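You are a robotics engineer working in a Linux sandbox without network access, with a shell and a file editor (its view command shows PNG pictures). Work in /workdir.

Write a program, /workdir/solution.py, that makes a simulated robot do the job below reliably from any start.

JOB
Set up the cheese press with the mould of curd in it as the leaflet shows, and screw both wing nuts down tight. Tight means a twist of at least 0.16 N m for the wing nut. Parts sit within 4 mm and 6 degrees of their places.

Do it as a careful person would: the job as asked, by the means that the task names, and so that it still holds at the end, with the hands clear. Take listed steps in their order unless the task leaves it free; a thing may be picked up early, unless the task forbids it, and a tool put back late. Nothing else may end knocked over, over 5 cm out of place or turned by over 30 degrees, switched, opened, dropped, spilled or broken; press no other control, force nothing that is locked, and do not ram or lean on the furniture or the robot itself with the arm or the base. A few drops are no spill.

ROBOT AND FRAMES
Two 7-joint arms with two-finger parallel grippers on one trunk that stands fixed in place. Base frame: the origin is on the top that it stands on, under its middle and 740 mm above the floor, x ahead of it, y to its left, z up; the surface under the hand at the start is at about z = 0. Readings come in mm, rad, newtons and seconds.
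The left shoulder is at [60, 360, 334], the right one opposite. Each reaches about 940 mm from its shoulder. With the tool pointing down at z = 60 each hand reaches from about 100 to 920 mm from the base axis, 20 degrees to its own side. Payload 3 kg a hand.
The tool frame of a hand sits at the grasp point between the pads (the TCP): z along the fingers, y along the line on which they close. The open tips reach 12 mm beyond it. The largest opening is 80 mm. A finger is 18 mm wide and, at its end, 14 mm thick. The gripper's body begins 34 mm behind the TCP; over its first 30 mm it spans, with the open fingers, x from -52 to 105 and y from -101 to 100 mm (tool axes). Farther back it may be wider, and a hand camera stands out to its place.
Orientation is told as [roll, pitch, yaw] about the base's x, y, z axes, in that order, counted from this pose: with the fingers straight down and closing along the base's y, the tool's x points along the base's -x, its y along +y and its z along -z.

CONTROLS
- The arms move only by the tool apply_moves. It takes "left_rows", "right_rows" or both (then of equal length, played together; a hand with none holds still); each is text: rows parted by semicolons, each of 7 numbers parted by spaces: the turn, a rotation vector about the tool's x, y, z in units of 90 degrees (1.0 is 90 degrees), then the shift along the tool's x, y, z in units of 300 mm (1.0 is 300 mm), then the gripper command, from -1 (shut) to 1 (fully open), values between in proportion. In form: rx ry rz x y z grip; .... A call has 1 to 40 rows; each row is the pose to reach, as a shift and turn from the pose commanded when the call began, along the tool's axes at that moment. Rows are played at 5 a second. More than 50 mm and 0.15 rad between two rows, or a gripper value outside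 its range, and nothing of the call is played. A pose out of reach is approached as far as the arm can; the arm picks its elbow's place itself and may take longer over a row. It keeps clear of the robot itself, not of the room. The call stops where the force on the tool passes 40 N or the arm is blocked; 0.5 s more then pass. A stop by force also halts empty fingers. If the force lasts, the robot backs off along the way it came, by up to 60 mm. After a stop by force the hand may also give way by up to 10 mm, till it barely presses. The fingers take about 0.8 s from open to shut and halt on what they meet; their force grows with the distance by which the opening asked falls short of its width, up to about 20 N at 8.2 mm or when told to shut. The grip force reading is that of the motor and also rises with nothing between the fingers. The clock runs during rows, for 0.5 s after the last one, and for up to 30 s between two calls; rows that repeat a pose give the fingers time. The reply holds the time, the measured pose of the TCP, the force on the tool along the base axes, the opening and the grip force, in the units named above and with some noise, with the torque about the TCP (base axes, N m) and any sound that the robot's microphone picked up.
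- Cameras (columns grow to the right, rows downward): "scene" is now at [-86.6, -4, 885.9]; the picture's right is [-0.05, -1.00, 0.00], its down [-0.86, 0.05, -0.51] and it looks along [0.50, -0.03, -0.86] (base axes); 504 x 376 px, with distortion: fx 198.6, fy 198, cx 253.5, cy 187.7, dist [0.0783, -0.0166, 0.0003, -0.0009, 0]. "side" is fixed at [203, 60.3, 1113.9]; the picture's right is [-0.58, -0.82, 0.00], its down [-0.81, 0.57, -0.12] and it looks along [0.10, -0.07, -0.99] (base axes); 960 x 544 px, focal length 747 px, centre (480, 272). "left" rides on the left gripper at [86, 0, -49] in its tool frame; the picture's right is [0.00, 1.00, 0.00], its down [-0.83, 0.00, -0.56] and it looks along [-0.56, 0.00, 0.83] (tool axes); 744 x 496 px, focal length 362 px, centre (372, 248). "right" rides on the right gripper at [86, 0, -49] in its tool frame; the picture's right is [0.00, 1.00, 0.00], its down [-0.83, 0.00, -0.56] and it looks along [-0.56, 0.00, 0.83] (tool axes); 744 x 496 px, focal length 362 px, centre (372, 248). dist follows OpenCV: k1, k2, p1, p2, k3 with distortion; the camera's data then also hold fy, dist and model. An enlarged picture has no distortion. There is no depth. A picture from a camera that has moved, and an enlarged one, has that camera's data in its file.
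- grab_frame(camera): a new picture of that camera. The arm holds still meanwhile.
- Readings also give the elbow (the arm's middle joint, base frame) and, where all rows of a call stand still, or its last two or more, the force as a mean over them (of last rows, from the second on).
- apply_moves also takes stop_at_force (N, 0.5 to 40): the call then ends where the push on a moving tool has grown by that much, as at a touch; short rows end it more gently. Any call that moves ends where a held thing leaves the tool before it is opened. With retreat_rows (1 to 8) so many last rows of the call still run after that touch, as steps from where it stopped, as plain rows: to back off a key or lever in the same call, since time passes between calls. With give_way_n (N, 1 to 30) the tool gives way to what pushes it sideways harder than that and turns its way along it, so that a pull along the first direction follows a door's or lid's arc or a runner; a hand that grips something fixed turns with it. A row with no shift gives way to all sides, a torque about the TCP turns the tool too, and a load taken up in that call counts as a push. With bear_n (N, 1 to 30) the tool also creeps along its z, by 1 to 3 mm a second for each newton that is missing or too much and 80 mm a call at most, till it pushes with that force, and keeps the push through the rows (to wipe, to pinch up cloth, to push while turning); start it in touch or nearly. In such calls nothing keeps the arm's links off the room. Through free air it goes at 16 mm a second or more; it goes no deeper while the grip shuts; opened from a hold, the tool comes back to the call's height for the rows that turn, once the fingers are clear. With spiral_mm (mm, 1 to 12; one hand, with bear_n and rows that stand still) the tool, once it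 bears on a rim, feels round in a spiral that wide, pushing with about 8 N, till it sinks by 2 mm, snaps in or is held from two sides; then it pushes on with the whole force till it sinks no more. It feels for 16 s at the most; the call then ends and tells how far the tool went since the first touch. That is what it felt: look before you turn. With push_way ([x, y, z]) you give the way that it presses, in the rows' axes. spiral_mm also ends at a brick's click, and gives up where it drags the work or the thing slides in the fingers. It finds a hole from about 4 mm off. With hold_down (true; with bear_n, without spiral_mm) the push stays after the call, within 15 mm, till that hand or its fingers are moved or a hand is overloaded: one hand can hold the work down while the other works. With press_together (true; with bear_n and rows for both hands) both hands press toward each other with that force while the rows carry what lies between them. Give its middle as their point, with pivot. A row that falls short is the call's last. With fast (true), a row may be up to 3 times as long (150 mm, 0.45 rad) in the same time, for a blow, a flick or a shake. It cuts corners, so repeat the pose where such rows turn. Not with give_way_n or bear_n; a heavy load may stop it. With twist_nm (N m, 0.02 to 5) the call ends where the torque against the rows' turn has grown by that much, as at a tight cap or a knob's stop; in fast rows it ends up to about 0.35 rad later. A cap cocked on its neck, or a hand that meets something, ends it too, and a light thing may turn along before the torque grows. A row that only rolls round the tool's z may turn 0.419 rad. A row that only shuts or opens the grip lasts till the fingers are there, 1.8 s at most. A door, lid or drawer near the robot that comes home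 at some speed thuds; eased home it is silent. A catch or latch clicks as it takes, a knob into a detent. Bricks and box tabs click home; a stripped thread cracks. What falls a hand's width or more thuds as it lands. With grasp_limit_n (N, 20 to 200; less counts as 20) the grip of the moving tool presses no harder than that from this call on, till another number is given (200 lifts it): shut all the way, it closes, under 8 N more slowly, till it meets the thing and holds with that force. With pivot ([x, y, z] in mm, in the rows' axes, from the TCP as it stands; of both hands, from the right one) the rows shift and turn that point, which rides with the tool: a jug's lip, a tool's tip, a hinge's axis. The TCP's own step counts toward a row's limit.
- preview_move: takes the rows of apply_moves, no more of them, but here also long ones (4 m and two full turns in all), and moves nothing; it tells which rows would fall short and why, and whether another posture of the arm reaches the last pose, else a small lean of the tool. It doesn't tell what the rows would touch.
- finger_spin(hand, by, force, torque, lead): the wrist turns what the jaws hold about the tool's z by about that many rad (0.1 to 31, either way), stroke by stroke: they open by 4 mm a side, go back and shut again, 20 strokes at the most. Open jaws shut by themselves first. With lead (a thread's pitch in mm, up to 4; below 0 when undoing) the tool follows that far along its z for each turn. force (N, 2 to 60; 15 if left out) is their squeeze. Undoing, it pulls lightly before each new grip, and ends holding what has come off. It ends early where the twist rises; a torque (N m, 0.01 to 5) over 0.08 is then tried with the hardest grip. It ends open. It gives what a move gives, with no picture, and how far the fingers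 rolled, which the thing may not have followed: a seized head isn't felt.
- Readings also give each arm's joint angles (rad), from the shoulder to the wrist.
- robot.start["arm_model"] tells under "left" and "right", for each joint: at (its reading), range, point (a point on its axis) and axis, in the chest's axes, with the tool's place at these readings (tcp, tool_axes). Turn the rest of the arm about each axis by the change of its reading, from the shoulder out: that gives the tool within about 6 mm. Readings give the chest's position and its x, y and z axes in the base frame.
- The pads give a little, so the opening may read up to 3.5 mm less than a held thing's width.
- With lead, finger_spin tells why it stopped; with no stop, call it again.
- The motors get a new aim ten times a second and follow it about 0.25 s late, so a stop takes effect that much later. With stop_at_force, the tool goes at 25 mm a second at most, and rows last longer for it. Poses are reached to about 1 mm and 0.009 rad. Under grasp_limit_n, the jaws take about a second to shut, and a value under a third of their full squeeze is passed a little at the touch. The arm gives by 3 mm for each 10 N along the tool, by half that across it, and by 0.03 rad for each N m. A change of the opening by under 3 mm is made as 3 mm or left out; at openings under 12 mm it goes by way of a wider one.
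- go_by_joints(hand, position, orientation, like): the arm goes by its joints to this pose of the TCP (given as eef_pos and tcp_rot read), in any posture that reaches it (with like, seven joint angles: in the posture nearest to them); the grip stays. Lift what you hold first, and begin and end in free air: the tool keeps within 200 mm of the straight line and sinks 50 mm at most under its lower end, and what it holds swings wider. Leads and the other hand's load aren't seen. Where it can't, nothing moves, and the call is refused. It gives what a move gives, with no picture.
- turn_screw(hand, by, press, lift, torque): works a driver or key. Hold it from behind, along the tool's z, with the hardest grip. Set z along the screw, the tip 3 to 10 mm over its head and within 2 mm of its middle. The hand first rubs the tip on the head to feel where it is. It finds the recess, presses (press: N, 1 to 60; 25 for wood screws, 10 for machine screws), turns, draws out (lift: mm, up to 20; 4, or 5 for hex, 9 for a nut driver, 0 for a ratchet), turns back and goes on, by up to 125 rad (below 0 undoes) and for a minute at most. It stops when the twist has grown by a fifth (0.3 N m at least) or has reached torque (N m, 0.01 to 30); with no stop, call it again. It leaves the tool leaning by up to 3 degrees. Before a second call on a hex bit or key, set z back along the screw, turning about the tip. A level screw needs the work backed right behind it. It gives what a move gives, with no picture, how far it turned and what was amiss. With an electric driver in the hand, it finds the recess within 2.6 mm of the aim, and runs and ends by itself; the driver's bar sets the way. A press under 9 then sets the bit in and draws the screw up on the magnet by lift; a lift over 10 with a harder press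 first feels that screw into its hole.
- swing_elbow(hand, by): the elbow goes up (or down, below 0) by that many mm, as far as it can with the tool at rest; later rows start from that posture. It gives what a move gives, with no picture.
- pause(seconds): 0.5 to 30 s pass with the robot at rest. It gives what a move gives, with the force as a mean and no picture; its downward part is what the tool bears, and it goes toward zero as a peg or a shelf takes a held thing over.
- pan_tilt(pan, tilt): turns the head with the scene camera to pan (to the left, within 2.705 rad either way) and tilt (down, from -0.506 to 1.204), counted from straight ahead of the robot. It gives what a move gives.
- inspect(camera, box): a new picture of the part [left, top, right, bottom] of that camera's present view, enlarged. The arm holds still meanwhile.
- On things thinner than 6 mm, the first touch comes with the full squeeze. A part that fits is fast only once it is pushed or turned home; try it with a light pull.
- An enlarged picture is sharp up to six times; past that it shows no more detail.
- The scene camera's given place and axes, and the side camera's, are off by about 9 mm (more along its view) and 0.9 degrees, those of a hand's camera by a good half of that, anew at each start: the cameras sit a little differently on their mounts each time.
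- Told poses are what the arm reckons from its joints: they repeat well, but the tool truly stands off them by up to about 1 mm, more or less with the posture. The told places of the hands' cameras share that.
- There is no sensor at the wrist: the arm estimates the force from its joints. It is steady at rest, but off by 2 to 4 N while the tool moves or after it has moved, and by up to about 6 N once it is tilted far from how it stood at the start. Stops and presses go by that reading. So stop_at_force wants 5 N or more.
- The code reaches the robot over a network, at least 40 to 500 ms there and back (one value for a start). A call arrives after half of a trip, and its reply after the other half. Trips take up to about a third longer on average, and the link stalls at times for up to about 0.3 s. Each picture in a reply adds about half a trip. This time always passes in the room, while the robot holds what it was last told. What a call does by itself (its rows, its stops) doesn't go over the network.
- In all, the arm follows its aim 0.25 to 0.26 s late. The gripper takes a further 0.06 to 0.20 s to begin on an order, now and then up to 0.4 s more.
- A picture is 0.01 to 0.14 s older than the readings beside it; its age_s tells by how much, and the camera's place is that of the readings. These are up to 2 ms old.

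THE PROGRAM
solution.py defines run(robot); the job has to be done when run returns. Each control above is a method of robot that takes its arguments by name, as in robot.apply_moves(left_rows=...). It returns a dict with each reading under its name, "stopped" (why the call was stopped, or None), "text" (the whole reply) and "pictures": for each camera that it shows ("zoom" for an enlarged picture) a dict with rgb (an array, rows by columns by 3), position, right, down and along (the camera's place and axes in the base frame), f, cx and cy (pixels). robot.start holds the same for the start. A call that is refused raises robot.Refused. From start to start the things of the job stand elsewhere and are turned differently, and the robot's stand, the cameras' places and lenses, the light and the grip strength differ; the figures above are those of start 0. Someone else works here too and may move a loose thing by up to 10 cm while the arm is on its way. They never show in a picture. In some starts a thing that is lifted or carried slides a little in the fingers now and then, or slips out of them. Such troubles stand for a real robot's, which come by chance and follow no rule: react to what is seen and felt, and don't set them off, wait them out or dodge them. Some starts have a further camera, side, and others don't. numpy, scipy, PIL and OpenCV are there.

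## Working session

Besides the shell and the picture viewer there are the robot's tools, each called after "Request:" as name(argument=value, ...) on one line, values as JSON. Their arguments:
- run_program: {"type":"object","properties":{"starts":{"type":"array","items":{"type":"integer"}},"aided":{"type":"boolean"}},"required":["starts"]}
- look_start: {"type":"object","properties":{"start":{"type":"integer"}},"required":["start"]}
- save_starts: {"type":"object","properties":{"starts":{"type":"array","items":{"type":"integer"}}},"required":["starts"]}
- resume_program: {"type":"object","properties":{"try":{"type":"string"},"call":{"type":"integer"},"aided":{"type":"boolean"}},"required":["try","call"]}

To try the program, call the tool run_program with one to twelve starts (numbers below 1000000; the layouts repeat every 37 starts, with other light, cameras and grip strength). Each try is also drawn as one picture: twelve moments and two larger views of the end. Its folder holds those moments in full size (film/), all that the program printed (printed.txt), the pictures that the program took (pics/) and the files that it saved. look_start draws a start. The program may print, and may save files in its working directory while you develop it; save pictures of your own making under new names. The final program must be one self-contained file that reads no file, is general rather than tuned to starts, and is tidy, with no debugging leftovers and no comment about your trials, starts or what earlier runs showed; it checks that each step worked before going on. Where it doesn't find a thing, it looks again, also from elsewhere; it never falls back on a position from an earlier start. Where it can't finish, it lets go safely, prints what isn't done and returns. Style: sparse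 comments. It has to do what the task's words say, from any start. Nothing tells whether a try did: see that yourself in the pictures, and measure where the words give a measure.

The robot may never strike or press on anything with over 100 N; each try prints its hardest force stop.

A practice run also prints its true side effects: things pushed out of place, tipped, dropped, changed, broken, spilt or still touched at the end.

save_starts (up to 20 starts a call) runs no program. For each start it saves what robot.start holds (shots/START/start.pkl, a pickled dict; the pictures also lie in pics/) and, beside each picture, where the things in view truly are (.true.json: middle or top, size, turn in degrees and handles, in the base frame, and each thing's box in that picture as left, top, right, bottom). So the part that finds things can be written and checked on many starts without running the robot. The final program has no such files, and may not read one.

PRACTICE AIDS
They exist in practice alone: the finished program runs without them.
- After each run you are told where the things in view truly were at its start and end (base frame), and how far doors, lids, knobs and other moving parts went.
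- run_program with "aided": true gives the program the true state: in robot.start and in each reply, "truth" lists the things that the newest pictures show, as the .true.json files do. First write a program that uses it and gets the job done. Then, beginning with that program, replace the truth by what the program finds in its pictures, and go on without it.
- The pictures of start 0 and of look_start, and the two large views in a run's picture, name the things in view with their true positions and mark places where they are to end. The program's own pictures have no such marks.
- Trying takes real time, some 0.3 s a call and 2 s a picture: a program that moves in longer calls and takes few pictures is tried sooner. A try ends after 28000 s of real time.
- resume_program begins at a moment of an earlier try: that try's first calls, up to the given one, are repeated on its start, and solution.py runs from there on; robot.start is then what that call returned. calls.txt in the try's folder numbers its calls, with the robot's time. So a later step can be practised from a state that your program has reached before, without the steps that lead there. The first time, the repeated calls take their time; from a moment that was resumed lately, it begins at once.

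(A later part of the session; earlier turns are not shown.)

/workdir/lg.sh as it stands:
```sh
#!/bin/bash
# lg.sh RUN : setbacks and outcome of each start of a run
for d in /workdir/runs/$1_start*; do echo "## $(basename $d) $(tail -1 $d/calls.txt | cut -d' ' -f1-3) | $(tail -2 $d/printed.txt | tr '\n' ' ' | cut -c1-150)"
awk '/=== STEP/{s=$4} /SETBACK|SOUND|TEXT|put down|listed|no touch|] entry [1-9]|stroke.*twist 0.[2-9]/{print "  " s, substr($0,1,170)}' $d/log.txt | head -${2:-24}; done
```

```bash
cd /workdir; ./lg.sh 045 16 | cut -c1-130 | grep -v "stroke\|listed\|TEXT"; for s in 103 104; do awk '/=== STEP 9/{f=1} f' runs/045_start$s/log.txt | grep -v "route\|posture\|drift\|^left\|^right\|^chest\|^head\|TEXT" | head -24 | cut -c1-170; echo; done
```

```text
## 045_start100 1075 1874.9 s | The press is set up and tight. 
  13 [1050] SETBACK the part slipped out of the fingers
  13 [1062] SETBACK the wing nut isn't at its seat
  14 [1260] put down wing nut [423.48 -88.47  24.15] [0.11 0.37 0.92]
## 045_start101 1286 1750.3 s | The press is set up and tight. 
## 045_start102 1157 1993.2 s | The press is set up and tight. 
  0 [134] SETBACK the whey dish doesn't go down to its seat
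  11 [933]   SOUND heard: thud
  11 [933] SETBACK the part slipped out of the fingers
  11 [944] SETBACK the washer isn't at its seat
  14 [1217] SETBACK the way to the wing nut isn't free
  14 [1242] SETBACK the way to the wing nut isn't free
  14 [1299] put down wing nut [380.77 497.45  21.48] [-0.07  1.   -0.01]
  14 [1325] SETBACK the wing nut has moved
  14 [1377] put down wing nut [460.06 420.5   24.15] [0.1  0.37 0.92]
## 045_start103 704 1149.5 s | Stopped: the left arm stopped: it fell short. Not done: put in the spring, put in the metal bar, pu
  9 [688] SETBACK the left arm stopped: it fell short
  9 [708] SETBACK the left arm stopped: it fell short
  9 [721] SETBACK the way to the spring isn't free
  9 [734] SETBACK the way to the spring isn't free
  9 [750] SETBACK the left arm stopped: it fell short
  9 [769] SETBACK the left arm stopped: it fell short
  9 [773] SETBACK no arm can take the spring where it lies
  9 [800] SETBACK the left arm stopped: it fell short
  9 [821] SETBACK the left arm stopped: it fell short
  9 [833] SETBACK the way to the spring isn't free
## 045_start104 667 1149.5 s | Stopped: no arm can take the spring where it lies. Not done: put in the spring, put in the metal ba
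  9 [731] SETBACK the left arm stopped: it fell short
  9 [751] SETBACK the left arm stopped: it fell short
  9 [767] SETBACK the way to the spring isn't free
  9 [778] SETBACK the way to the spring isn't free
  9 [793] SETBACK the left arm stopped: it fell short
  9 [811] SETBACK the left arm stopped: it fell short
  9 [828] SETBACK the left arm stopped: it fell short
  9 [847] SETBACK the left arm stopped: it fell short
  9 [851] SETBACK no arm can take the spring where it lies
## 045_start97 1210 2142.5 s | The press is set up and tight. 
  3 [348] SETBACK the follower is no longer where it was
  8 [858] entry 1 [0.86 1.35 0.  ] 1.91 True
  8 [862] entry 2 [-0.73  1.42  0.  ] 1.14 True
  8 [868] entry 3 [-1.6   0.08  0.  ] -8.26 False
  12 [1119] SETBACK no arm can take the washer where it lies
  13 [1280] SETBACK the part slipped out of the fingers
  13 [1299] SETBACK the wing nut isn't at its seat
## 045_start98 1016 1909.3 s | The press is set up and tight. 
  14 [1250] put down wing nut [439.9  290.94  24.15] [0.06 0.19 0.98]
## 045_start99 1122 1923.0 s | The press is set up and tight. 
  5 [541] entry 1 [0.32 0.5  0.  ] -6.85 True
  5 [548] entry 2 [-0.28  0.53  0.  ] -7.27 True
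  5 [556] entry 3 [-0.6   0.03  0.  ] -13.78 False
  13 [1118] put down wing nut [389.57 269.56  24.15] [-0.1   0.38  0.92]
  14 [1270] put down wing nut [409.81  69.54  22.52] [-0.34  0.94  0.  ]
  14 [1330] put down wing nut [429.86 -70.47  24.15] [-0.1   0.38  0.92]
[665] === STEP 9 spring
[674]   s97 locate 0.58/328 0.54
[674]   s98 search 0.58/328 0.53
[677]   s99 locate 0.57/270 0.52
[680]   s100 locate 0.55/270 0.45
[685]   s101 locate 0.53/308 0.48
[685]   s102 search 0.53/308 0.47
[688]   FELL SHORT (np.float64(11.983656590145882), np.float64(0.0028981938411886433)) [-1.14  0.91  1.16 -2.86 -1.02  1.7   0.68] time: 688.1
[688] SETBACK the left arm stopped: it fell short
[694]   s103 locate 0.56/331 0.51
[696]   s104 locate 0.55/274 0.51
[699]   s105 locate 0.56/279 0.48
[704]   s106 locate 0.58/315 0.53
[708]   FELL SHORT (np.float64(12.852070678073314), np.float64(0.004184236429715231)) [-1.4   0.92  1.13 -2.87 -0.93  1.81  0.8 ] time: 707.7
[708] SETBACK the left arm stopped: it fell short
[714]   s107 locate 0.60/330 0.55
[716]   s108 locate 0.59/272 0.53
[719]   s109 locate 0.52/270 0.42
[719]   s110 search 0.50/327 0.46
[721]   not free -3.75 [(5, np.float64(-3.7465588078493646))]
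[721] SETBACK the way to the spring isn't free
[724]   s111 locate 0.47/272 0.39
[724]   s112 search 0.47/327 0.44
[728]   s113 locate 0.53/295 0.48

[702] === STEP 9 spring
[716]   s98 locate 0.57/313 0.50
[718]   s99 locate 0.51/272 0.44
[722]   s100 locate 0.59/273 0.42
[722]   s101 search 0.59/273 0.45
[727]   s102 locate 0.59/311 0.50
[731]   FELL SHORT (np.float64(15.922971285338209), np.float64(0.005079923876771144)) [-1.82 -0.79  2.02 -2.86  0.87  1.87 -0.69] time: 730.7
righ
[731] SETBACK the left arm stopped: it fell short
[737]   s103 locate 0.57/334 0.47
[739]   s104 locate 0.50/275 0.43
[742]   s105 locate 0.60/276 0.42
[742]   s106 search 0.60/276 0.49
[748]   s107 locate 0.56/303 0.49
[751]   FELL SHORT (np.float64(13.617444339656123), np.float64(0.0024879730736464484)) [-1.66 -0.75  2.04 -2.89  0.78  1.98 -0.74] time: 751.0
[751] SETBACK the left arm stopped: it fell short
[758]   s108 locate 0.55/327 0.48
[760]   s109 locate 0.50/279 0.43
[760]   s110 search 0.50/279 0.44
[764]   s111 locate 0.57/273 0.41
[764]   s112 search 0.51/330 0.45
[767]   not free -1.50 [(5, np.float64(-1.5021304981785768))]
[767] SETBACK the way to the spring isn't free
[770]   s113 locate 0.54/302 0.47
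```

```bash
cd /workdir; grep -n -i "TEXT\|FELL SHORT" runs/045_start103/log.txt | cut -c1-600 | head -20; echo; grep -n -i "TEXT\|FELL SHORT" runs/045_start104/log.txt | cut -c1-600 | head
```

```text
196:[688]   TEXT ["left hand out of reach, approached as far as the arm can: row 7 (row 7: the arm would meet the robot's body; short by 3.0 mm and 0.0 rad)"]
197:[688]   FELL SHORT (np.float64(11.983656590145882), np.float64(0.0028981938411886433)) [-1.14  0.91  1.16 -2.86 -1.02  1.7   0.68] time: 688.1
212:[688] SETBACK the left arm stopped: it fell short
219:[708]   TEXT ["left hand out of reach, approached as far as the arm can: row 7 (row 7: the arm would meet the robot's body; short by 4.0 mm and 0.0 rad)"]
220:[708]   FELL SHORT (np.float64(12.852070678073314), np.float64(0.004184236429715231)) [-1.4   0.92  1.13 -2.87 -0.93  1.81  0.8 ] time: 707.7
235:[708] SETBACK the left arm stopped: it fell short
257:[750]   TEXT ["left hand out of reach, approached as far as the arm can: row 7 (row 7: the arm would meet the robot's body; short by 3.0 mm and 0.0 rad)"]
258:[750]   FELL SHORT (np.float64(16.77050892463293), np.float64(0.0036529211753431753)) [-1.32  0.99  1.15 -2.86 -1.01  1.7   0.78] time: 750.4
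273:[750] SETBACK the left arm stopped: it fell short
282:[769]   TEXT ["left hand out of reach, approached as far as the arm can: row 7 (row 7: the arm would meet the robot's body; short by 3.0 mm and 0.0 rad)"]
283:[769]   FELL SHORT (np.float64(16.38564506980241), np.float64(0.004731158283667871)) [-1.32  0.99  1.15 -2.86 -1.02  1.69  0.78] time: 768.7
298:[769] SETBACK the left arm stopped: it fell short
307:[800]   TEXT ["left hand out of reach, approached as far as the arm can: row 8 (row 8: the arm would meet the robot's body; short by 7.0 mm and 0.0 rad)"]
308:[800]   FELL SHORT (np.float64(11.19206374265927), np.float64(0.001792017813927003)) [-1.3   1.06  1.16 -2.84 -1.06  1.61  0.77] time: 800.2
323:[800] SETBACK the left arm stopped: it fell short
331:[821]   TEXT ["left hand out of reach, approached as far as the arm can: row 9 (row 9: the arm would meet the robot's body; short by 4.0 mm and 0.0 rad)"]
332:[821]   FELL SHORT (np.float64(9.11512173242511), np.float64(0.009228390071759275)) [-1.37 -0.57  1.84 -2.92  0.74  1.88 -0.48] time: 820.8
347:[821] SETBACK the left arm stopped: it fell short
367:[851]   TEXT ["left hand out of reach, approached as far as the arm can: row 6 (row 6: the arm would meet the robot's body; short by 4.0 mm and 0.0 rad)"]
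368:[851]   FELL SHORT (np.float64(14.753208079363441), np.float64(0.002699507569451645)) [-1.16 -0.57  2.05 -2.94  0.64  2.12 -0.65] time: 851.3

191:[731]   TEXT ["left hand out of reach, approached as far as the arm can: row 7 (row 7: the arm would meet the robot's body; short by 6.0 mm and 0.0 rad)"]
192:[731]   FELL SHORT (np.float64(15.922971285338209), np.float64(0.005079923876771144)) [-1.82 -0.79  2.02 -2.86  0.87  1.87 -0.69] time: 730.7
207:[731] SETBACK the left arm stopped: it fell short
215:[751]   TEXT ["left hand out of reach, approached as far as the arm can: row 6 (row 6: the arm would meet the robot's body; short by 3.0 mm and 0.0 rad)"]
216:[751]   FELL SHORT (np.float64(13.617444339656123), np.float64(0.0024879730736464484)) [-1.66 -0.75  2.04 -2.89  0.78  1.98 -0.74] time: 751.0
231:[751] SETBACK the left arm stopped: it fell short
252:[793]   TEXT ["left hand out of reach, approached as far as the arm can: row 9 (row 9: the arm would meet the robot's body; short by 7.0 mm and 0.0 rad)"]
253:[793]   FELL SHORT (np.float64(11.414639100283448), np.float64(0.0017036908559734409)) [-2.06 -0.43  1.83 -2.93  0.64  1.95 -0.35] time: 792.8
268:[793] SETBACK the left arm stopped: it fell short
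276:[811]   TEXT ["left hand out of reach, approached as far as the arm can: row 8 (row 8: the arm would meet the robot's body; short by 7.0 mm and 0.0 rad)"]
```

```bash
cd /workdir; cat src/a_kin.py src/e_arm.py
```

```text
"""Sets up the cheese press as the leaflet shows and tightens both wing nuts.

Lengths are in mm, poses are 4x4 matrices in the base frame.
"""
import itertools
from contextlib import suppress

import cv2
import numpy as np
from scipy import ndimage
from scipy.linalg import block_diag
from scipy.optimize import least_squares
from scipy.sparse.csgraph import dijkstra
from scipy.spatial.distance import cdist
from scipy.spatial.transform import Rotation

PI = np.pi
EX, EY, EZ = np.eye(3)
DOWN = np.diag([-1.0, 1.0, -1.0])


class Failed(Exception):
    pass


# ---------------------------------------------------------------- geometry

def unit(v):
    v = np.asarray(v, float)
    return v / np.maximum(np.linalg.norm(v, axis=-1, keepdims=True), 1e-12)


def norm(v):
    return np.linalg.norm(v, axis=-1)


def turn(vector):
    return Rotation.from_rotvec(np.asarray(vector, float)).as_matrix()


def rotvec(R):
    return Rotation.from_matrix(R).as_rotvec()


def pose(p=(0, 0, 0), R=np.eye(3)):
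    T = np.eye(4)
    T[:3, :3], T[:3, 3] = R, p
    return T


def spin(axis, angle):
    return pose(R=turn(np.asarray(axis) * angle))


def inv(T):
    return pose(-T[:3, :3].T @ T[:3, 3], T[:3, :3].T)


def moved(T, by):
    return pose(T[:3, 3] + by, T[:3, :3])


def apply(T, points):
    return np.asarray(points, float) @ T[:3, :3].T + T[:3, 3]


def spread(poses, points):
    """Points carried by each of a stack of poses."""
    return points @ poses[..., :3, :3].swapaxes(-1, -2) + poses[..., None, :3, 3]


def axes(z, y):
    z = unit(z)
    x = unit(np.cross(y, z))
    return np.column_stack([x, np.cross(z, x), z])


def level_axes(T):
    """A pose's axes, turned about its z until its y lies level."""
    return axes(T[:3, 2], np.cross(T[:3, 2], EZ) + 1e-6 * T[:3, 1])


def swing(a, b):
    """The least rotation that takes one direction to another."""
    axis = np.cross(a, b)
    return turn(unit(axis) * np.arctan2(norm(axis), a @ b))


def heading(angle):
    angle = np.asarray(angle, float)
    return np.stack([np.cos(angle), np.sin(angle), 0 * angle], -1)


def wrap(angle, period=2 * PI):
    return (angle + period / 2) % period - period / 2


def between(A, B, t):
    w = rotvec(A[:3, :3].T @ B[:3, :3])
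    return pose(A[:3, 3] + t * (B[:3, 3] - A[:3, 3]), A[:3, :3] @ turn(w * t))


def hops(stops, count):
    return [a + (b - a) * k / count for a, b in zip(stops, stops[1:]) for k in range(count)]


def gap(A, B):
    return norm(A[:3, 3] - B[:3, 3]), norm(rotvec(A[:3, :3].T @ B[:3, :3]))


# -------------------------------------------------------------- kinematics

LINK_A = [0, 0, 0, 82.5, -82.5, 0, 88]
LINK_D = [0, 0, 316, 0, 384, 0, 0]
LINK_TWIST = [0, -1, 1, 1, -1, 1, 1]
FLANGE = pose((0, 0, 207), np.diag([-1.0, -1.0, 1.0]))
JOINT_SIGN = {"left": np.array([-1, 1, -1, -1, -1, -1, -1.0]),
              "right": np.array([1, 1, 1, -1, 1, -1, 1.0])}
JOINT_ZERO = np.array([0, 0, 0, 0, 0, PI, 0])


def link_step(i, q):
    c, s = np.cos(q), np.sin(q)
    sa = LINK_TWIST[i]
    ca = 1 - abs(sa)
    T = np.zeros(np.shape(q) + (4, 4))
    T[..., 0, 0], T[..., 0, 1], T[..., 0, 3] = c, -s, LINK_A[i]
    T[..., 1, 0], T[..., 1, 1], T[..., 1, 2], T[..., 1, 3] = s * ca, c * ca, -sa, -sa * LINK_D[i]
    T[..., 2, 0], T[..., 2, 1], T[..., 2, 2], T[..., 2, 3] = s * sa, c * sa, ca, ca * LINK_D[i]
    T[..., 3, 3] = 1
    return T


class Chain:
    """Kinematics of one arm."""

    def __init__(self, side, start):
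        model = start["arm_model"][side]
        self.sign = JOINT_SIGN[side]
        self.shoulder = np.add(model["point"][0], start["chest position"])
        ends = self.from_reading(np.array(model["range"]).T)
        self.low, self.high = ends.min(0), ends.max(0)

    def from_reading(self, reading):
        return self.sign * np.asarray(reading, float) + JOINT_ZERO

    def to_reading(self, q):
        return (q - JOINT_ZERO) * self.sign

    def frames(self, q):
        """The seven link frames and the tool frame."""
        T, out = pose(self.shoulder), []
        for i in range(7):
            T = T @ link_step(i, q[..., i])
            out.append(T)
        return out + [T @ FLANGE]

    def tool(self, q):
        return self.frames(q)[-1]

    def slack(self, q):
        return np.minimum(q - self.low, self.high - q).min(-1)

    def postures(self, tools, step=0.12, slack=0.08):
        """All postures for a stack of tool poses, and the index of the pose of each."""
        tools = np.reshape(tools, (-1, 4, 4))
        last = np.arange(self.low[6] + slack, self.high[6] - slack, step)
        T6 = (tools @ inv(FLANGE))[:, None] @ np.linalg.inv(link_step(6, last))
        v = np.einsum("...ji,...j->...i", T6[..., :3, :3], self.shoulder - T6[..., :3, 3])
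        a, upper, fore = LINK_A[3], LINK_D[2], LINK_D[4]
        k = complex(upper * fore - a * a, a * (upper + fore))
        c = ((v ** 2).sum(-1) - upper ** 2 - fore ** 2 - 2 * a * a) / (2 * abs(k))
        q4 = -np.angle(k) - np.arccos(np.clip(c, -1, 1))
        vx = a - upper * np.sin(q4) - a * np.cos(q4)
        vy = a * np.sin(q4) - upper * np.cos(q4) - fore
        i, j = np.nonzero((abs(c) < 1) & (abs(v[..., 2]) < vx) & (q4 > self.low[3] + slack))
        v, q4, vx, vy, T6 = v[i, j], q4[i, j], vx[i, j], vy[i, j], T6[i, j]
        first = np.arcsin(v[:, 2] / vx)
        found = []
        for q5 in (first, wrap(PI - first)):
            q6 = np.arctan2(vy, vx * np.cos(q5)) - np.arctan2(v[:, 1], v[:, 0])
            q6 = wrap(q6 - 1.9) + 1.9
            lower = (link_step(3, q4) @ link_step(4, q5) @ link_step(5, q6))[:, :3, :3]
            R = T6[:, :3, :3] @ lower.transpose(0, 2, 1)
            for s in (1, -1):
                found.append(np.column_stack([
                    np.arctan2(s * R[:, 1, 2], s * R[:, 0, 2]), s * np.arccos(np.clip(R[:, 2, 2], -1, 1)),
                    np.arctan2(s * R[:, 2, 1], -s * R[:, 2, 0]), q4, q5, q6, last[j]]))
        q, index = np.concatenate(found), np.tile(i, 4)
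        ok = self.slack(q) >= slack
        return q[ok], index[ok]

    def jacobian(self, q):
        frames = self.frames(q)
        z = np.stack([T[..., :3, 2] for T in frames[:7]], -2)
        arm = frames[7][..., None, :3, 3] - np.stack([T[..., :3, 3] for T in frames[:7]], -2)
        return np.concatenate([np.cross(z, arm) / 1000, z], -1).swapaxes(-1, -2), frames[7]

    def follow(self, q, tools, shares=(1 / 3, 1 / 2, 1, 1)):
        """The postures that the least joint motion from q gives at the tool poses, and by how much they miss."""
        for share in (*shares, None):
            J, T = self.jacobian(q)
            swing = np.cross(T[..., :3, :3], tools[..., :3, :3], axis=-2).sum(-1) / 2
            error = np.concatenate([(tools[..., :3, 3] - T[..., :3, 3]) / 1000, swing], -1)
            if share is None:
                return q, norm(error) * 1000
            Jt = J.swapaxes(-1, -2)
            q = q + share * (Jt @ np.linalg.solve(J @ Jt + 1e-5 * np.eye(6), error[..., None]))[..., 0]

    def self_motion(self, q):
        """The direction in which the joints can move with the tool at rest."""
        return np.linalg.svd(self.jacobian(q)[0])[2][..., -1, :]


# ---------------------------------------------------------- the robot's body

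# Spheres (x, y, z, radius) that cover each link of the right arm, in its own frame. The left arm is its mirror image.
LINK_BALLS = [np.array(balls, float) for balls in (
    [(0, 0, -170, 62), (0, 0, -110, 62), (0, -30, -50, 66), (0, -70, 0, 62), (0, 0, 0, 62)],
    [(0, 0, 70, 62), (0, -50, 35, 66), (0, -110, 0, 66), (0, -170, 0, 64)],
    [(0, 0, -100, 62), (20, 10, -55, 64), (82, 55, 0, 58), (50, 35, -25, 64), (82, 10, 0, 58)],
    [(0, 0, 55, 58), (-40, 35, 30, 64), (-82, 75, 0, 64), (-82, 115, 0, 62)],
    [(0, 0, -225, 62), (0, 30, -185, 58), (0, 65, -135, 42), (0, 85, -90, 38), (0, 92, -45, 42),
     (0, 80, 0, 52), (0, 35, 0, 52)],
    [(0, 0, 10, 52), (45, 10, 5, 52), (88, 35, 0, 50), (88, -15, 0, 50)])]
LINK_RADII = np.concatenate(LINK_BALLS)[:, 3]
SHOULDER_BALLS = len(LINK_BALLS[0]) + len(LINK_BALLS[1])
FOREARM_BALLS = len(LINK_BALLS[4]) + len(LINK_BALLS[5])

HAND_BALLS = np.array(
    [(0, y, -54, 21) for y in np.linspace(-82, 82, 13)]
    + [(0, y, -80, 25) for y in np.linspace(-78, 78, 7)]
    + [(x, y, z, 8) for x in (-44, -32) for y in (-7, 7) for z in (-44, -55, -66)]
    + [(90, 0, -56, 20), (72, 0, -68, 10), (58, 0, -74, 10), (44, 0, -80, 10), (30, 0, -85, 10)]
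    + [(0, 0, -95, 36), (0, 0, -127, 52), (0, 0, -160, 52)]
    + [(x, y, -120, 22) for x in (-13, 13) for y in (-70, -48, 48, 70)], float)
TIP_POINTS = np.array([p for p in itertools.product(
    np.linspace(-9, 9, 5), np.linspace(0, 14, 4), np.linspace(-6, 12, 5))
    if abs(p[0]) == 9 or p[1] in (0, 14) or p[2] == 12])
FINGER_BALLS = np.array([(0, 12, -13, 9), (0, 16, -22, 10), (0, 17, -32, 10)], float)
HAND_MARGIN, TIP_MARGIN, LINK_MARGIN, ARM_MARGIN, TRAVEL_MARGIN = 2, 1.2, 10, 18, 22
FELL_SHORT, LOST_HOLD = "it fell short", "left the tool"
HOME = np.array([0, -0.3, 0, -2.2, 0, 2.0, 0])
PARKED = np.array([0, -0.6, 0, -1.3, 0, 1.0, 0])
JOINT_WEIGHTS = np.array([1.2, 1.2, 0.8, 1, 0.5, 0.5, 0.3])


def hand_balls(opening, fine=True):
    tip = np.column_stack([TIP_POINTS, np.full(len(TIP_POINTS), TIP_MARGIN)]) if fine else [(0, 7, 3, 15)]
    finger = np.vstack([tip, FINGER_BALLS]) + (0, opening / 2, 0, 0)
    return np.vstack([HAND_BALLS + (0, 0, 0, HAND_MARGIN), finger, finger * (1, -1, 1, 1)])


def hand_clearance(obstacles, poses, opening):
    balls = hand_balls(opening)
    return clearance(obstacles, spread(poses, balls[:, :3]), balls[:, 3], 8)


def fingers(opening):
    h = opening / 2
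    outlines = [[(h - 0.5, -8), (h + 16, -8), (h + 15, 13), (h - 0.5, 13)],
                [(h + 1, -6), (h + 8, -45), (h + 32, -45), (h + 28, -20), (h + 16, -6)]]
    sideways = pose(R=np.column_stack([EY, EZ, EX]))
    return Model([Prism(outline, -10, 10, frame=spin(EZ, angle) @ sideways)
                  for outline in outlines for angle in (0, PI)])


def camera_pose(picture):
    R = np.column_stack([picture["right"], picture["down"], picture["along"]])
    return pose(picture["position"], Rotation.from_matrix(R).as_matrix())


class Setback(Exception):
    """A step went wrong in a way that another attempt may mend."""


class Refusal(Setback):
    """The robot has turned a call down."""


class Stuck(Setback):
    """A hand can't go back the way it came."""


def joint_distance(a, b):
    return norm((a - b) * JOINT_WEIGHTS)


class Route:
    """Postures between which an arm can go straight by its joints, from where it is to a goal."""

    def __init__(self, arm, goal, obstacles, barred):
        self.arm, self.obstacles, self.barred, self.riders = arm, obstacles, barred, arm.riders()
        self.ends = np.array([arm.q, goal])
        chain, lifted = arm.chain, [self.ends]
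        tools = chain.tool(self.ends)
        self.ups = tools[:, 2, :3] if arm.held and arm.held.model.stays_level else None
        for _ in range(8):
            tools[:, 2, 3] += 25
            lifted.append(np.clip(chain.follow(lifted[-1], tools)[0], chain.low + 0.1, chain.high - 0.1))
        lifted, gaps = np.array(lifted), self.gaps(np.vstack(lifted)).reshape(-1, 2)
        usable = np.minimum.accumulate(gaps) >= np.minimum(gaps[0], 2)
        self.anchors, self.anchor_gaps, self.widening = lifted[usable], gaps[usable], 40
        self.trees = [[list(lifted[:k + 1, end]) for k in np.flatnonzero(usable[:, end])] for end in (0, 1)]

    def gaps(self, q):
        room = self.arm.clearance(q, self.obstacles, self.riders)
        if self.ups is not None:
            room[(self.arm.chain.tool(q)[:, 2, :3] @ self.ups.T).max(1) < np.cos(0.4)] = -np.inf
        for barred in self.barred:
            room[joint_distance(q, barred) < min(0.4, 0.7 * joint_distance(self.ends, barred).min())] = -np.inf
        return room

    def reach(self, a, b):
        """The share of a straight way that is free. The margin may be short only near the ends and over them."""
        q = np.linspace(a, b, int(joint_distance(a, b) / 0.03) + 2)[1:]
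        needed = self.anchor_gaps - 2 + self.widening * joint_distance(q[:, None], self.anchors)
        return np.logical_and.accumulate(self.gaps(q) >= np.minimum(needed.min(1), TRAVEL_MARGIN)).mean()

    def grow(self, tree, target):
        """Extends the nearest of a tree's paths toward a posture, and tells whether it got there."""
        path = tree[np.argmin(joint_distance(np.array([path[-1] for path in tree]), target))]
        share = self.reach(path[-1], target)
        if share > 0:
            tree.append(path + [path[-1] + (target - path[-1]) * (1 if share == 1 else 0.7 * share)])
        return share == 1

    def sample(self, tree, scatter):
        chain, rng = self.arm.chain, self.arm.rng
        q = tree[rng.integers(len(tree))][-1] + rng.normal(size=(12, 7)) * scatter
        for _ in range(0 if self.ups is None else 3):
            T = chain.tool(q)
            T[:, :3, :3] = turn(np.cross(T[:, :3, :3] @ self.ups[0], EZ)) @ T[:, :3, :3]
            q = chain.follow(q, T, (1, 1))[0]
        q = np.clip(q, chain.low + 0.1, chain.high - 0.1)
        return q[np.argmax(self.gaps(q))]

    def shortened(self, path):
        for _ in range(4):
            path, kept = hops(path, 2) + path[-1:], [0]
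            while kept[-1] < len(path) - 1:
                k = kept[-1]
                kept.append(next(j for j in range(len(path) - 1, k, -1) if j == k + 1 or self.reach(path[k], path[j]) == 1))
            path = [path[k] for k in kept[::-1]]
        return path

    def search(self):
        if self.reach(*self.ends) == 1:
            return list(self.ends)
        for count in range(500):
            own, other = self.trees[count % 2], self.trees[1 - count % 2]
            self.widening = 40 if count < 150 else 15
            if count > 1:
                self.grow(own, self.sample(own, min(0.2 + count / 300, 0.6)))
            if self.grow(other, own[-1][-1]):
                return self.shortened(self.trees[0][-1] + self.trees[1][-1][-2::-1])
        raise Setback(f"no free way for the {self.arm.side} arm")


class Arm:
    """One arm with its gripper and camera."""

    def __init__(self, room, side):
        self.room, self.side, self.robot = room, side, room.robot
        self.chain = Chain(side, self.robot.start)
        self.aim, self.jaws, self.held, self.grasp = self.T, 80.0, None, None
        self.camera = Camera(inv(self.T) @ camera_pose(self.robot.start["pictures"][side]))
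        self.rng, self.way_out = np.random.default_rng(0), []
        self.foot = Thing(Model([Cylinder(102, 0, 230)]), pose(self.chain.shoulder * (1, 1, 0)))
        mirror = 1 if side == "right" else -1
        self.links = [balls[:, :3] * ((1, 1, mirror) if k % 2 else (1, mirror, 1)) for k, balls in enumerate(LINK_BALLS)]

    def reading(self, name):
        return np.array(self.room.readings[f"{self.side}_{name}"])

    @property
    def T(self):
        return pose(self.reading("eef_pos"), Rotation.from_euler("xyz", self.reading("tcp_rot")).as_matrix() @ DOWN)

    @property
    def q(self):
        return self.chain.from_reading(self.reading("joint angles"))

    @property
    def opening(self):
        return float(self.reading("opening"))

    @property
    def other(self):
        return next(arm for arm in self.room.arms if arm is not self)

    def present_grasp(self):
        part, grasp = self.held.model, self.grasp
        T = part.nearest_alike(self.held.T, inv(grasp.T), part is NUT)
        return Grasp(inv(T), grasp.width, grasp.ajar, grasp.cost, grasp.final)

    # Checks

    def link_centres(self, frames):
        return np.concatenate([spread(T, centres) for T, centres in zip(frames, self.links)], -2)

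    def body(self, q=None):
        frames, hand = self.chain.frames(self.q if q is None else q), hand_balls(80, False)
        return Balls(np.vstack([self.link_centres(frames), apply(frames[7], hand[:, :3])]),
                     np.concatenate([LINK_RADII, hand[:, 3]]) + ARM_MARGIN)

    def clearance(self, q, obstacles, riders=None):
        """The gap that the links, and any spheres that ride on the tool, keep at each posture."""
        frames = self.chain.frames(q)
        centres, radii = self.link_centres(frames), LINK_RADII + LINK_MARGIN
        hand = HAND_BALLS[::2] if riders is None else riders
        outer = np.concatenate([centres[..., -FOREARM_BALLS:, :], spread(frames[7], hand[:, :3])], -2)
        sizes = np.concatenate([radii[-FOREARM_BALLS:], hand[:, 3] + 6])
        own = (norm(outer[..., None, :] - centres[..., None, :SHOULDER_BALLS, :])
               - sizes[:, None] - LINK_RADII[:SHOULDER_BALLS]).min((-1, -2))
        if riders is not None:
            centres = np.concatenate([centres, outer[..., FOREARM_BALLS:, :]], -2)
            radii = np.concatenate([radii, hand[:, 3]])
        return np.minimum(own, clearance(obstacles, centres[..., SHOULDER_BALLS:, :], radii[SHOULDER_BALLS:]))

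    def riders(self):
        balls = hand_balls(self.opening, False)
        if self.held is None:
            return balls
        cover = self.held.model.cover
        return np.vstack([balls, np.column_stack([apply(self.held.T, cover[:, :3]), cover[:, 3]])])

    def trace(self, q, poses, obstacles, least=0):
        """Follows tool poses (..., steps, 4, 4) from postures q: the end postures and the room to spare.

        Nearness to a joint's limit and brisk joint motion count as want of room.
        """
        room = np.full(len(q), np.inf)
        q = q.copy()
        for k in range(poses.shape[-3]):
            live = np.flatnonzero(room > least)
            if len(live):
                step = poses[k] if poses.ndim == 3 else poses[live, k]
                new, miss = self.chain.follow(q[live], step)
                spare = np.min([self.clearance(new, obstacles), (self.chain.slack(new) - 0.1) * 150,
                                (0.36 - abs(new - q[live])[:, :6].max(1)) * 150, (1 - miss) * 100], 0)
                room[live], q[live] = np.minimum(room[live], spare), new
        return q, room

    def can_follow(self, poses, obstacles, room=-4):
        return self.trace(self.q[None], np.array(in_steps(self.aim, poses, 25, 0.15)), obstacles, room)[1][0] > room

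    def best_leg(self, legs, costs, obstacles):
        """The cheapest of some straight approaches that the arm can follow: cost, index, first posture."""
        best = (np.inf, None, None)
        order = np.argsort(costs)
        for batch in (order[k:k + 16] for k in range(0, len(order), 16)):
            if costs[batch[0]] > best[0] - 0.6:
                break
            ends, index = self.chain.postures(legs[batch, -1], 0.09, 0.11)
            if not len(ends):
                continue
            index, room = batch[index], np.minimum(self.clearance(ends, obstacles), (self.chain.slack(ends) - 0.1) * 150)
            ranked = np.argsort(costs[index] + self.strain(ends, room))
            ranked = ranked[room[ranked] > 0]
            for few in (ranked[k:k + size] for k, size in ((0, 40), (40, 160), (200, 600))):
                if not len(few) or best[0] < np.inf and few[0] != ranked[0]:
                    break
                q, spare = self.trace(ends[few], legs[index[few], ::-1], obstacles)
                kept = [k for k in np.argsort(costs[index[few]] + self.strain(q, spare)) if spare[k] > 0][:20]
                if kept:
                    q, chosen = q[kept], index[few][kept]
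                    swung = np.vstack([q + way * 0.08 * self.chain.self_motion(q) for way in (-1, 1)])
                    forward = self.trace(swung, legs[np.tile(chosen, 2)], obstacles)[1].reshape(2, -1).min(0)
                    cost = np.where(forward > 0, costs[chosen] + self.strain(q, np.minimum(spare[kept], forward)), np.inf)
                    if cost.min() < best[0]:
                        best = (cost.min(), chosen[cost.argmin()], q[cost.argmin()])
        return best

    def strain(self, q, room):
        """The cost of postures that are odd, far off, near the shoulder's singularity or short of room."""
        return (0.25 * joint_distance(q, HOME) + 0.1 * joint_distance(q, self.q)
                + 3 * np.maximum(0.15 - abs(q[:, 1]), 0) + np.clip(1 - room / 25, 0, 2))

    # Motions

    def call(self, control, **arguments):
        try:
            reply = getattr(self.robot, control)(**arguments)
        except self.robot.Refused as refusal:
            raise Refusal(f"{control} was refused: {refusal}")
        self.room.readings = {**self.room.readings, **reply}
        stop = reply.get("stopped")
        dev_call(self, control, arguments, reply)  #dev
        if stop:
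            self.aim = self.T
            if LOST_HOLD in stop and self.held:
                self.held = None
                raise Setback("the part slipped out of the fingers")
        return stop

    def play(self, steps, jaws=None, **options):
        """Plays tool poses as rows and tells why they were stopped, if they were."""
        jaws = [self.jaws] * len(steps) if jaws is None else jaws
        for k in range(0, len(steps), 40):
            rows = []
            for T, opening in zip(steps[k:k + 40], jaws[k:k + 40]):
                D = inv(self.aim) @ T
                row = [*rotvec(D[:3, :3]) / (PI / 2), *D[:3, 3] / 300, np.clip(opening / 40 - 1, -1, 1)]
                rows.append(" ".join(f"{value:.6f}" for value in row))
            dev_predict(self, steps[k:k + 40])  #dev
            before = self.aim
            stop = self.call("apply_moves", **{f"{self.side}_rows": ";".join(rows)}, **options)
            self.jaws = opening
            if stop and "on the row's line" in stop:
                self.aim = nearest_on([before, *steps[k:k + 40]], self.T)
            if stop:
                return stop
            self.aim = T
            if "bear_n" in options:
                self.aim = T @ pose(EZ * (inv(T) @ self.T)[2, 3])
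            elif gap(self.T, T)[0] > 6 or "out of reach" in self.room.readings["text"]:
                log("  FELL SHORT", gap(self.T, T), self.q, self.room.readings["text"][:600])  #dev
                self.aim = self.T
                return FELL_SHORT
        return None

    def feel(self, *poses, speed=25, force=7):
        """Moves until the tool touches something, and tells whether it did."""
        stop = self.play(in_steps(self.aim, poses, speed / 5, 0.05), stop_at_force=force)
        if stop and "force" not in stop:
            raise Setback(f"the {self.side} arm stopped: {stop}")
        return stop is not None

    def move(self, *poses, speed=70):
        stop = self.play(in_steps(self.aim, poses, speed / 5, 0.1))
        if stop:
            raise Setback(f"the {self.side} arm stopped: {stop}")

    def grip(self, opening):
        if abs(opening - self.jaws) > 0.5 or self.held is None and abs(opening - self.opening) > 3:
            self.play([self.aim], [opening])

    def back_out(self):
        """Leaves tight quarters the way the hand came in."""
        way, self.way_out = self.way_out, []
        for T in way:
            if T[2, 3] > self.aim[2, 3] - 3 and self.feel(T, force=14):
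                self.way_out = way
                raise Stuck(f"the {self.side} hand is caught")

    def go_straight(self, q, obstacles):
        """Goes to a posture by the joints or, where the robot refuses that, by rows. Tells whether it got there."""
        T = self.chain.tool(q)
        angles = Rotation.from_matrix(T[:3, :3] @ DOWN).as_euler("xyz")
        try:
            stop = self.call("go_by_joints", hand=self.side, position=T[:3, 3].tolist(),
                             orientation=angles.tolist(), like=self.chain.to_reading(q).tolist())
            self.aim = self.T if stop else T
        except Refusal:
            log("  refused", self.side, self.q, q, self.other.q)  #dev
            poses = self.chain.tool(np.linspace(self.q, q, 12)[1:])
            if not self.can_follow(poses, obstacles):
                return False
            stop = self.play(in_steps(self.aim, poses, 20, 0.1))
        if stop and stop != FELL_SHORT:
            raise Setback(f"the {self.side} arm stopped: {stop}")
        return not stop and norm(self.body().centres - self.body(q).centres).max() < 50

    def travel(self, goal, obstacles):
        barred = []
        for _ in range(4):
            path = Route(self, goal, obstacles, barred).search()
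            steps = [q for a, b in zip(path, path[1:]) for q in np.linspace(a, b, int(joint_distance(a, b)) + 2)[1:]]
            log("  route", self.side, len(steps), round(sum(joint_distance(a, b) for a, b in zip(path, path[1:])), 1), "direct", round(joint_distance(path[0], goal), 1)) if len(path) > 2 else 0  #dev
            missed = next((q for q in steps if not self.go_straight(q, obstacles)), None)
            if missed is None:
                return
            barred.append(missed)
        raise Setback(f"the {self.side} arm doesn't get to where it should")

    def look(self, around=None, margin=8):
        """A picture from the hand's camera, enlarged to take in the given points."""
        whole = View(self.robot.start["pictures"][self.side], self.T, self.camera)
        share = 1
        if around is not None:
            around = np.vstack([around + margin * way for way in np.vstack([np.eye(3), -np.eye(3)])])
            uv = np.clip(whole.project(around)[0], 0, whole.size)
            share = max((np.ptp(uv, axis=0) / whole.size).max(), 1 / 5)
        if share > 0.8:
            picture = self.robot.grab_frame(camera=self.side)["pictures"][self.side]
        else:
            size = whole.size * share
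            corner = np.clip((uv.min(0) + uv.max(0) - size) / 2, 0, whole.size - size)
            frame = np.rint([*corner, *corner + size]).astype(int).tolist()
            picture = self.robot.inspect(camera=self.side, box=frame)["pictures"]["zoom"]
        tool = pose(self.T[:3, 3], (camera_pose(picture) @ inv(self.camera.told))[:3, :3])
        held = [self.held.carried(tool)] if self.held else []
        return View(picture, tool, self.camera, [Thing(fingers(self.opening), tool)] + held)


def nearest_on(poses, T):
    """The pose on a path that is nearest to a given one."""
    options = []
    for A, B in zip(poses, poses[1:]):
        way = (B - A)[:3, 3]
        options.append(between(A, B, np.clip((T - A)[:3, 3] @ way / (way @ way + 1e-9), 0, 1)))
    return min(options, key=lambda option: gap(option, T) @ np.array([1, 50]))


def in_steps(start, poses, shift, angle):
    steps = []
    for end in poses:
        far, wide = gap(start, end)
        count = int(max(far / shift, wide / angle)) + 1
        steps += [between(start, end, k / count) for k in range(1, count + 1)]
        start = end
    return steps
```

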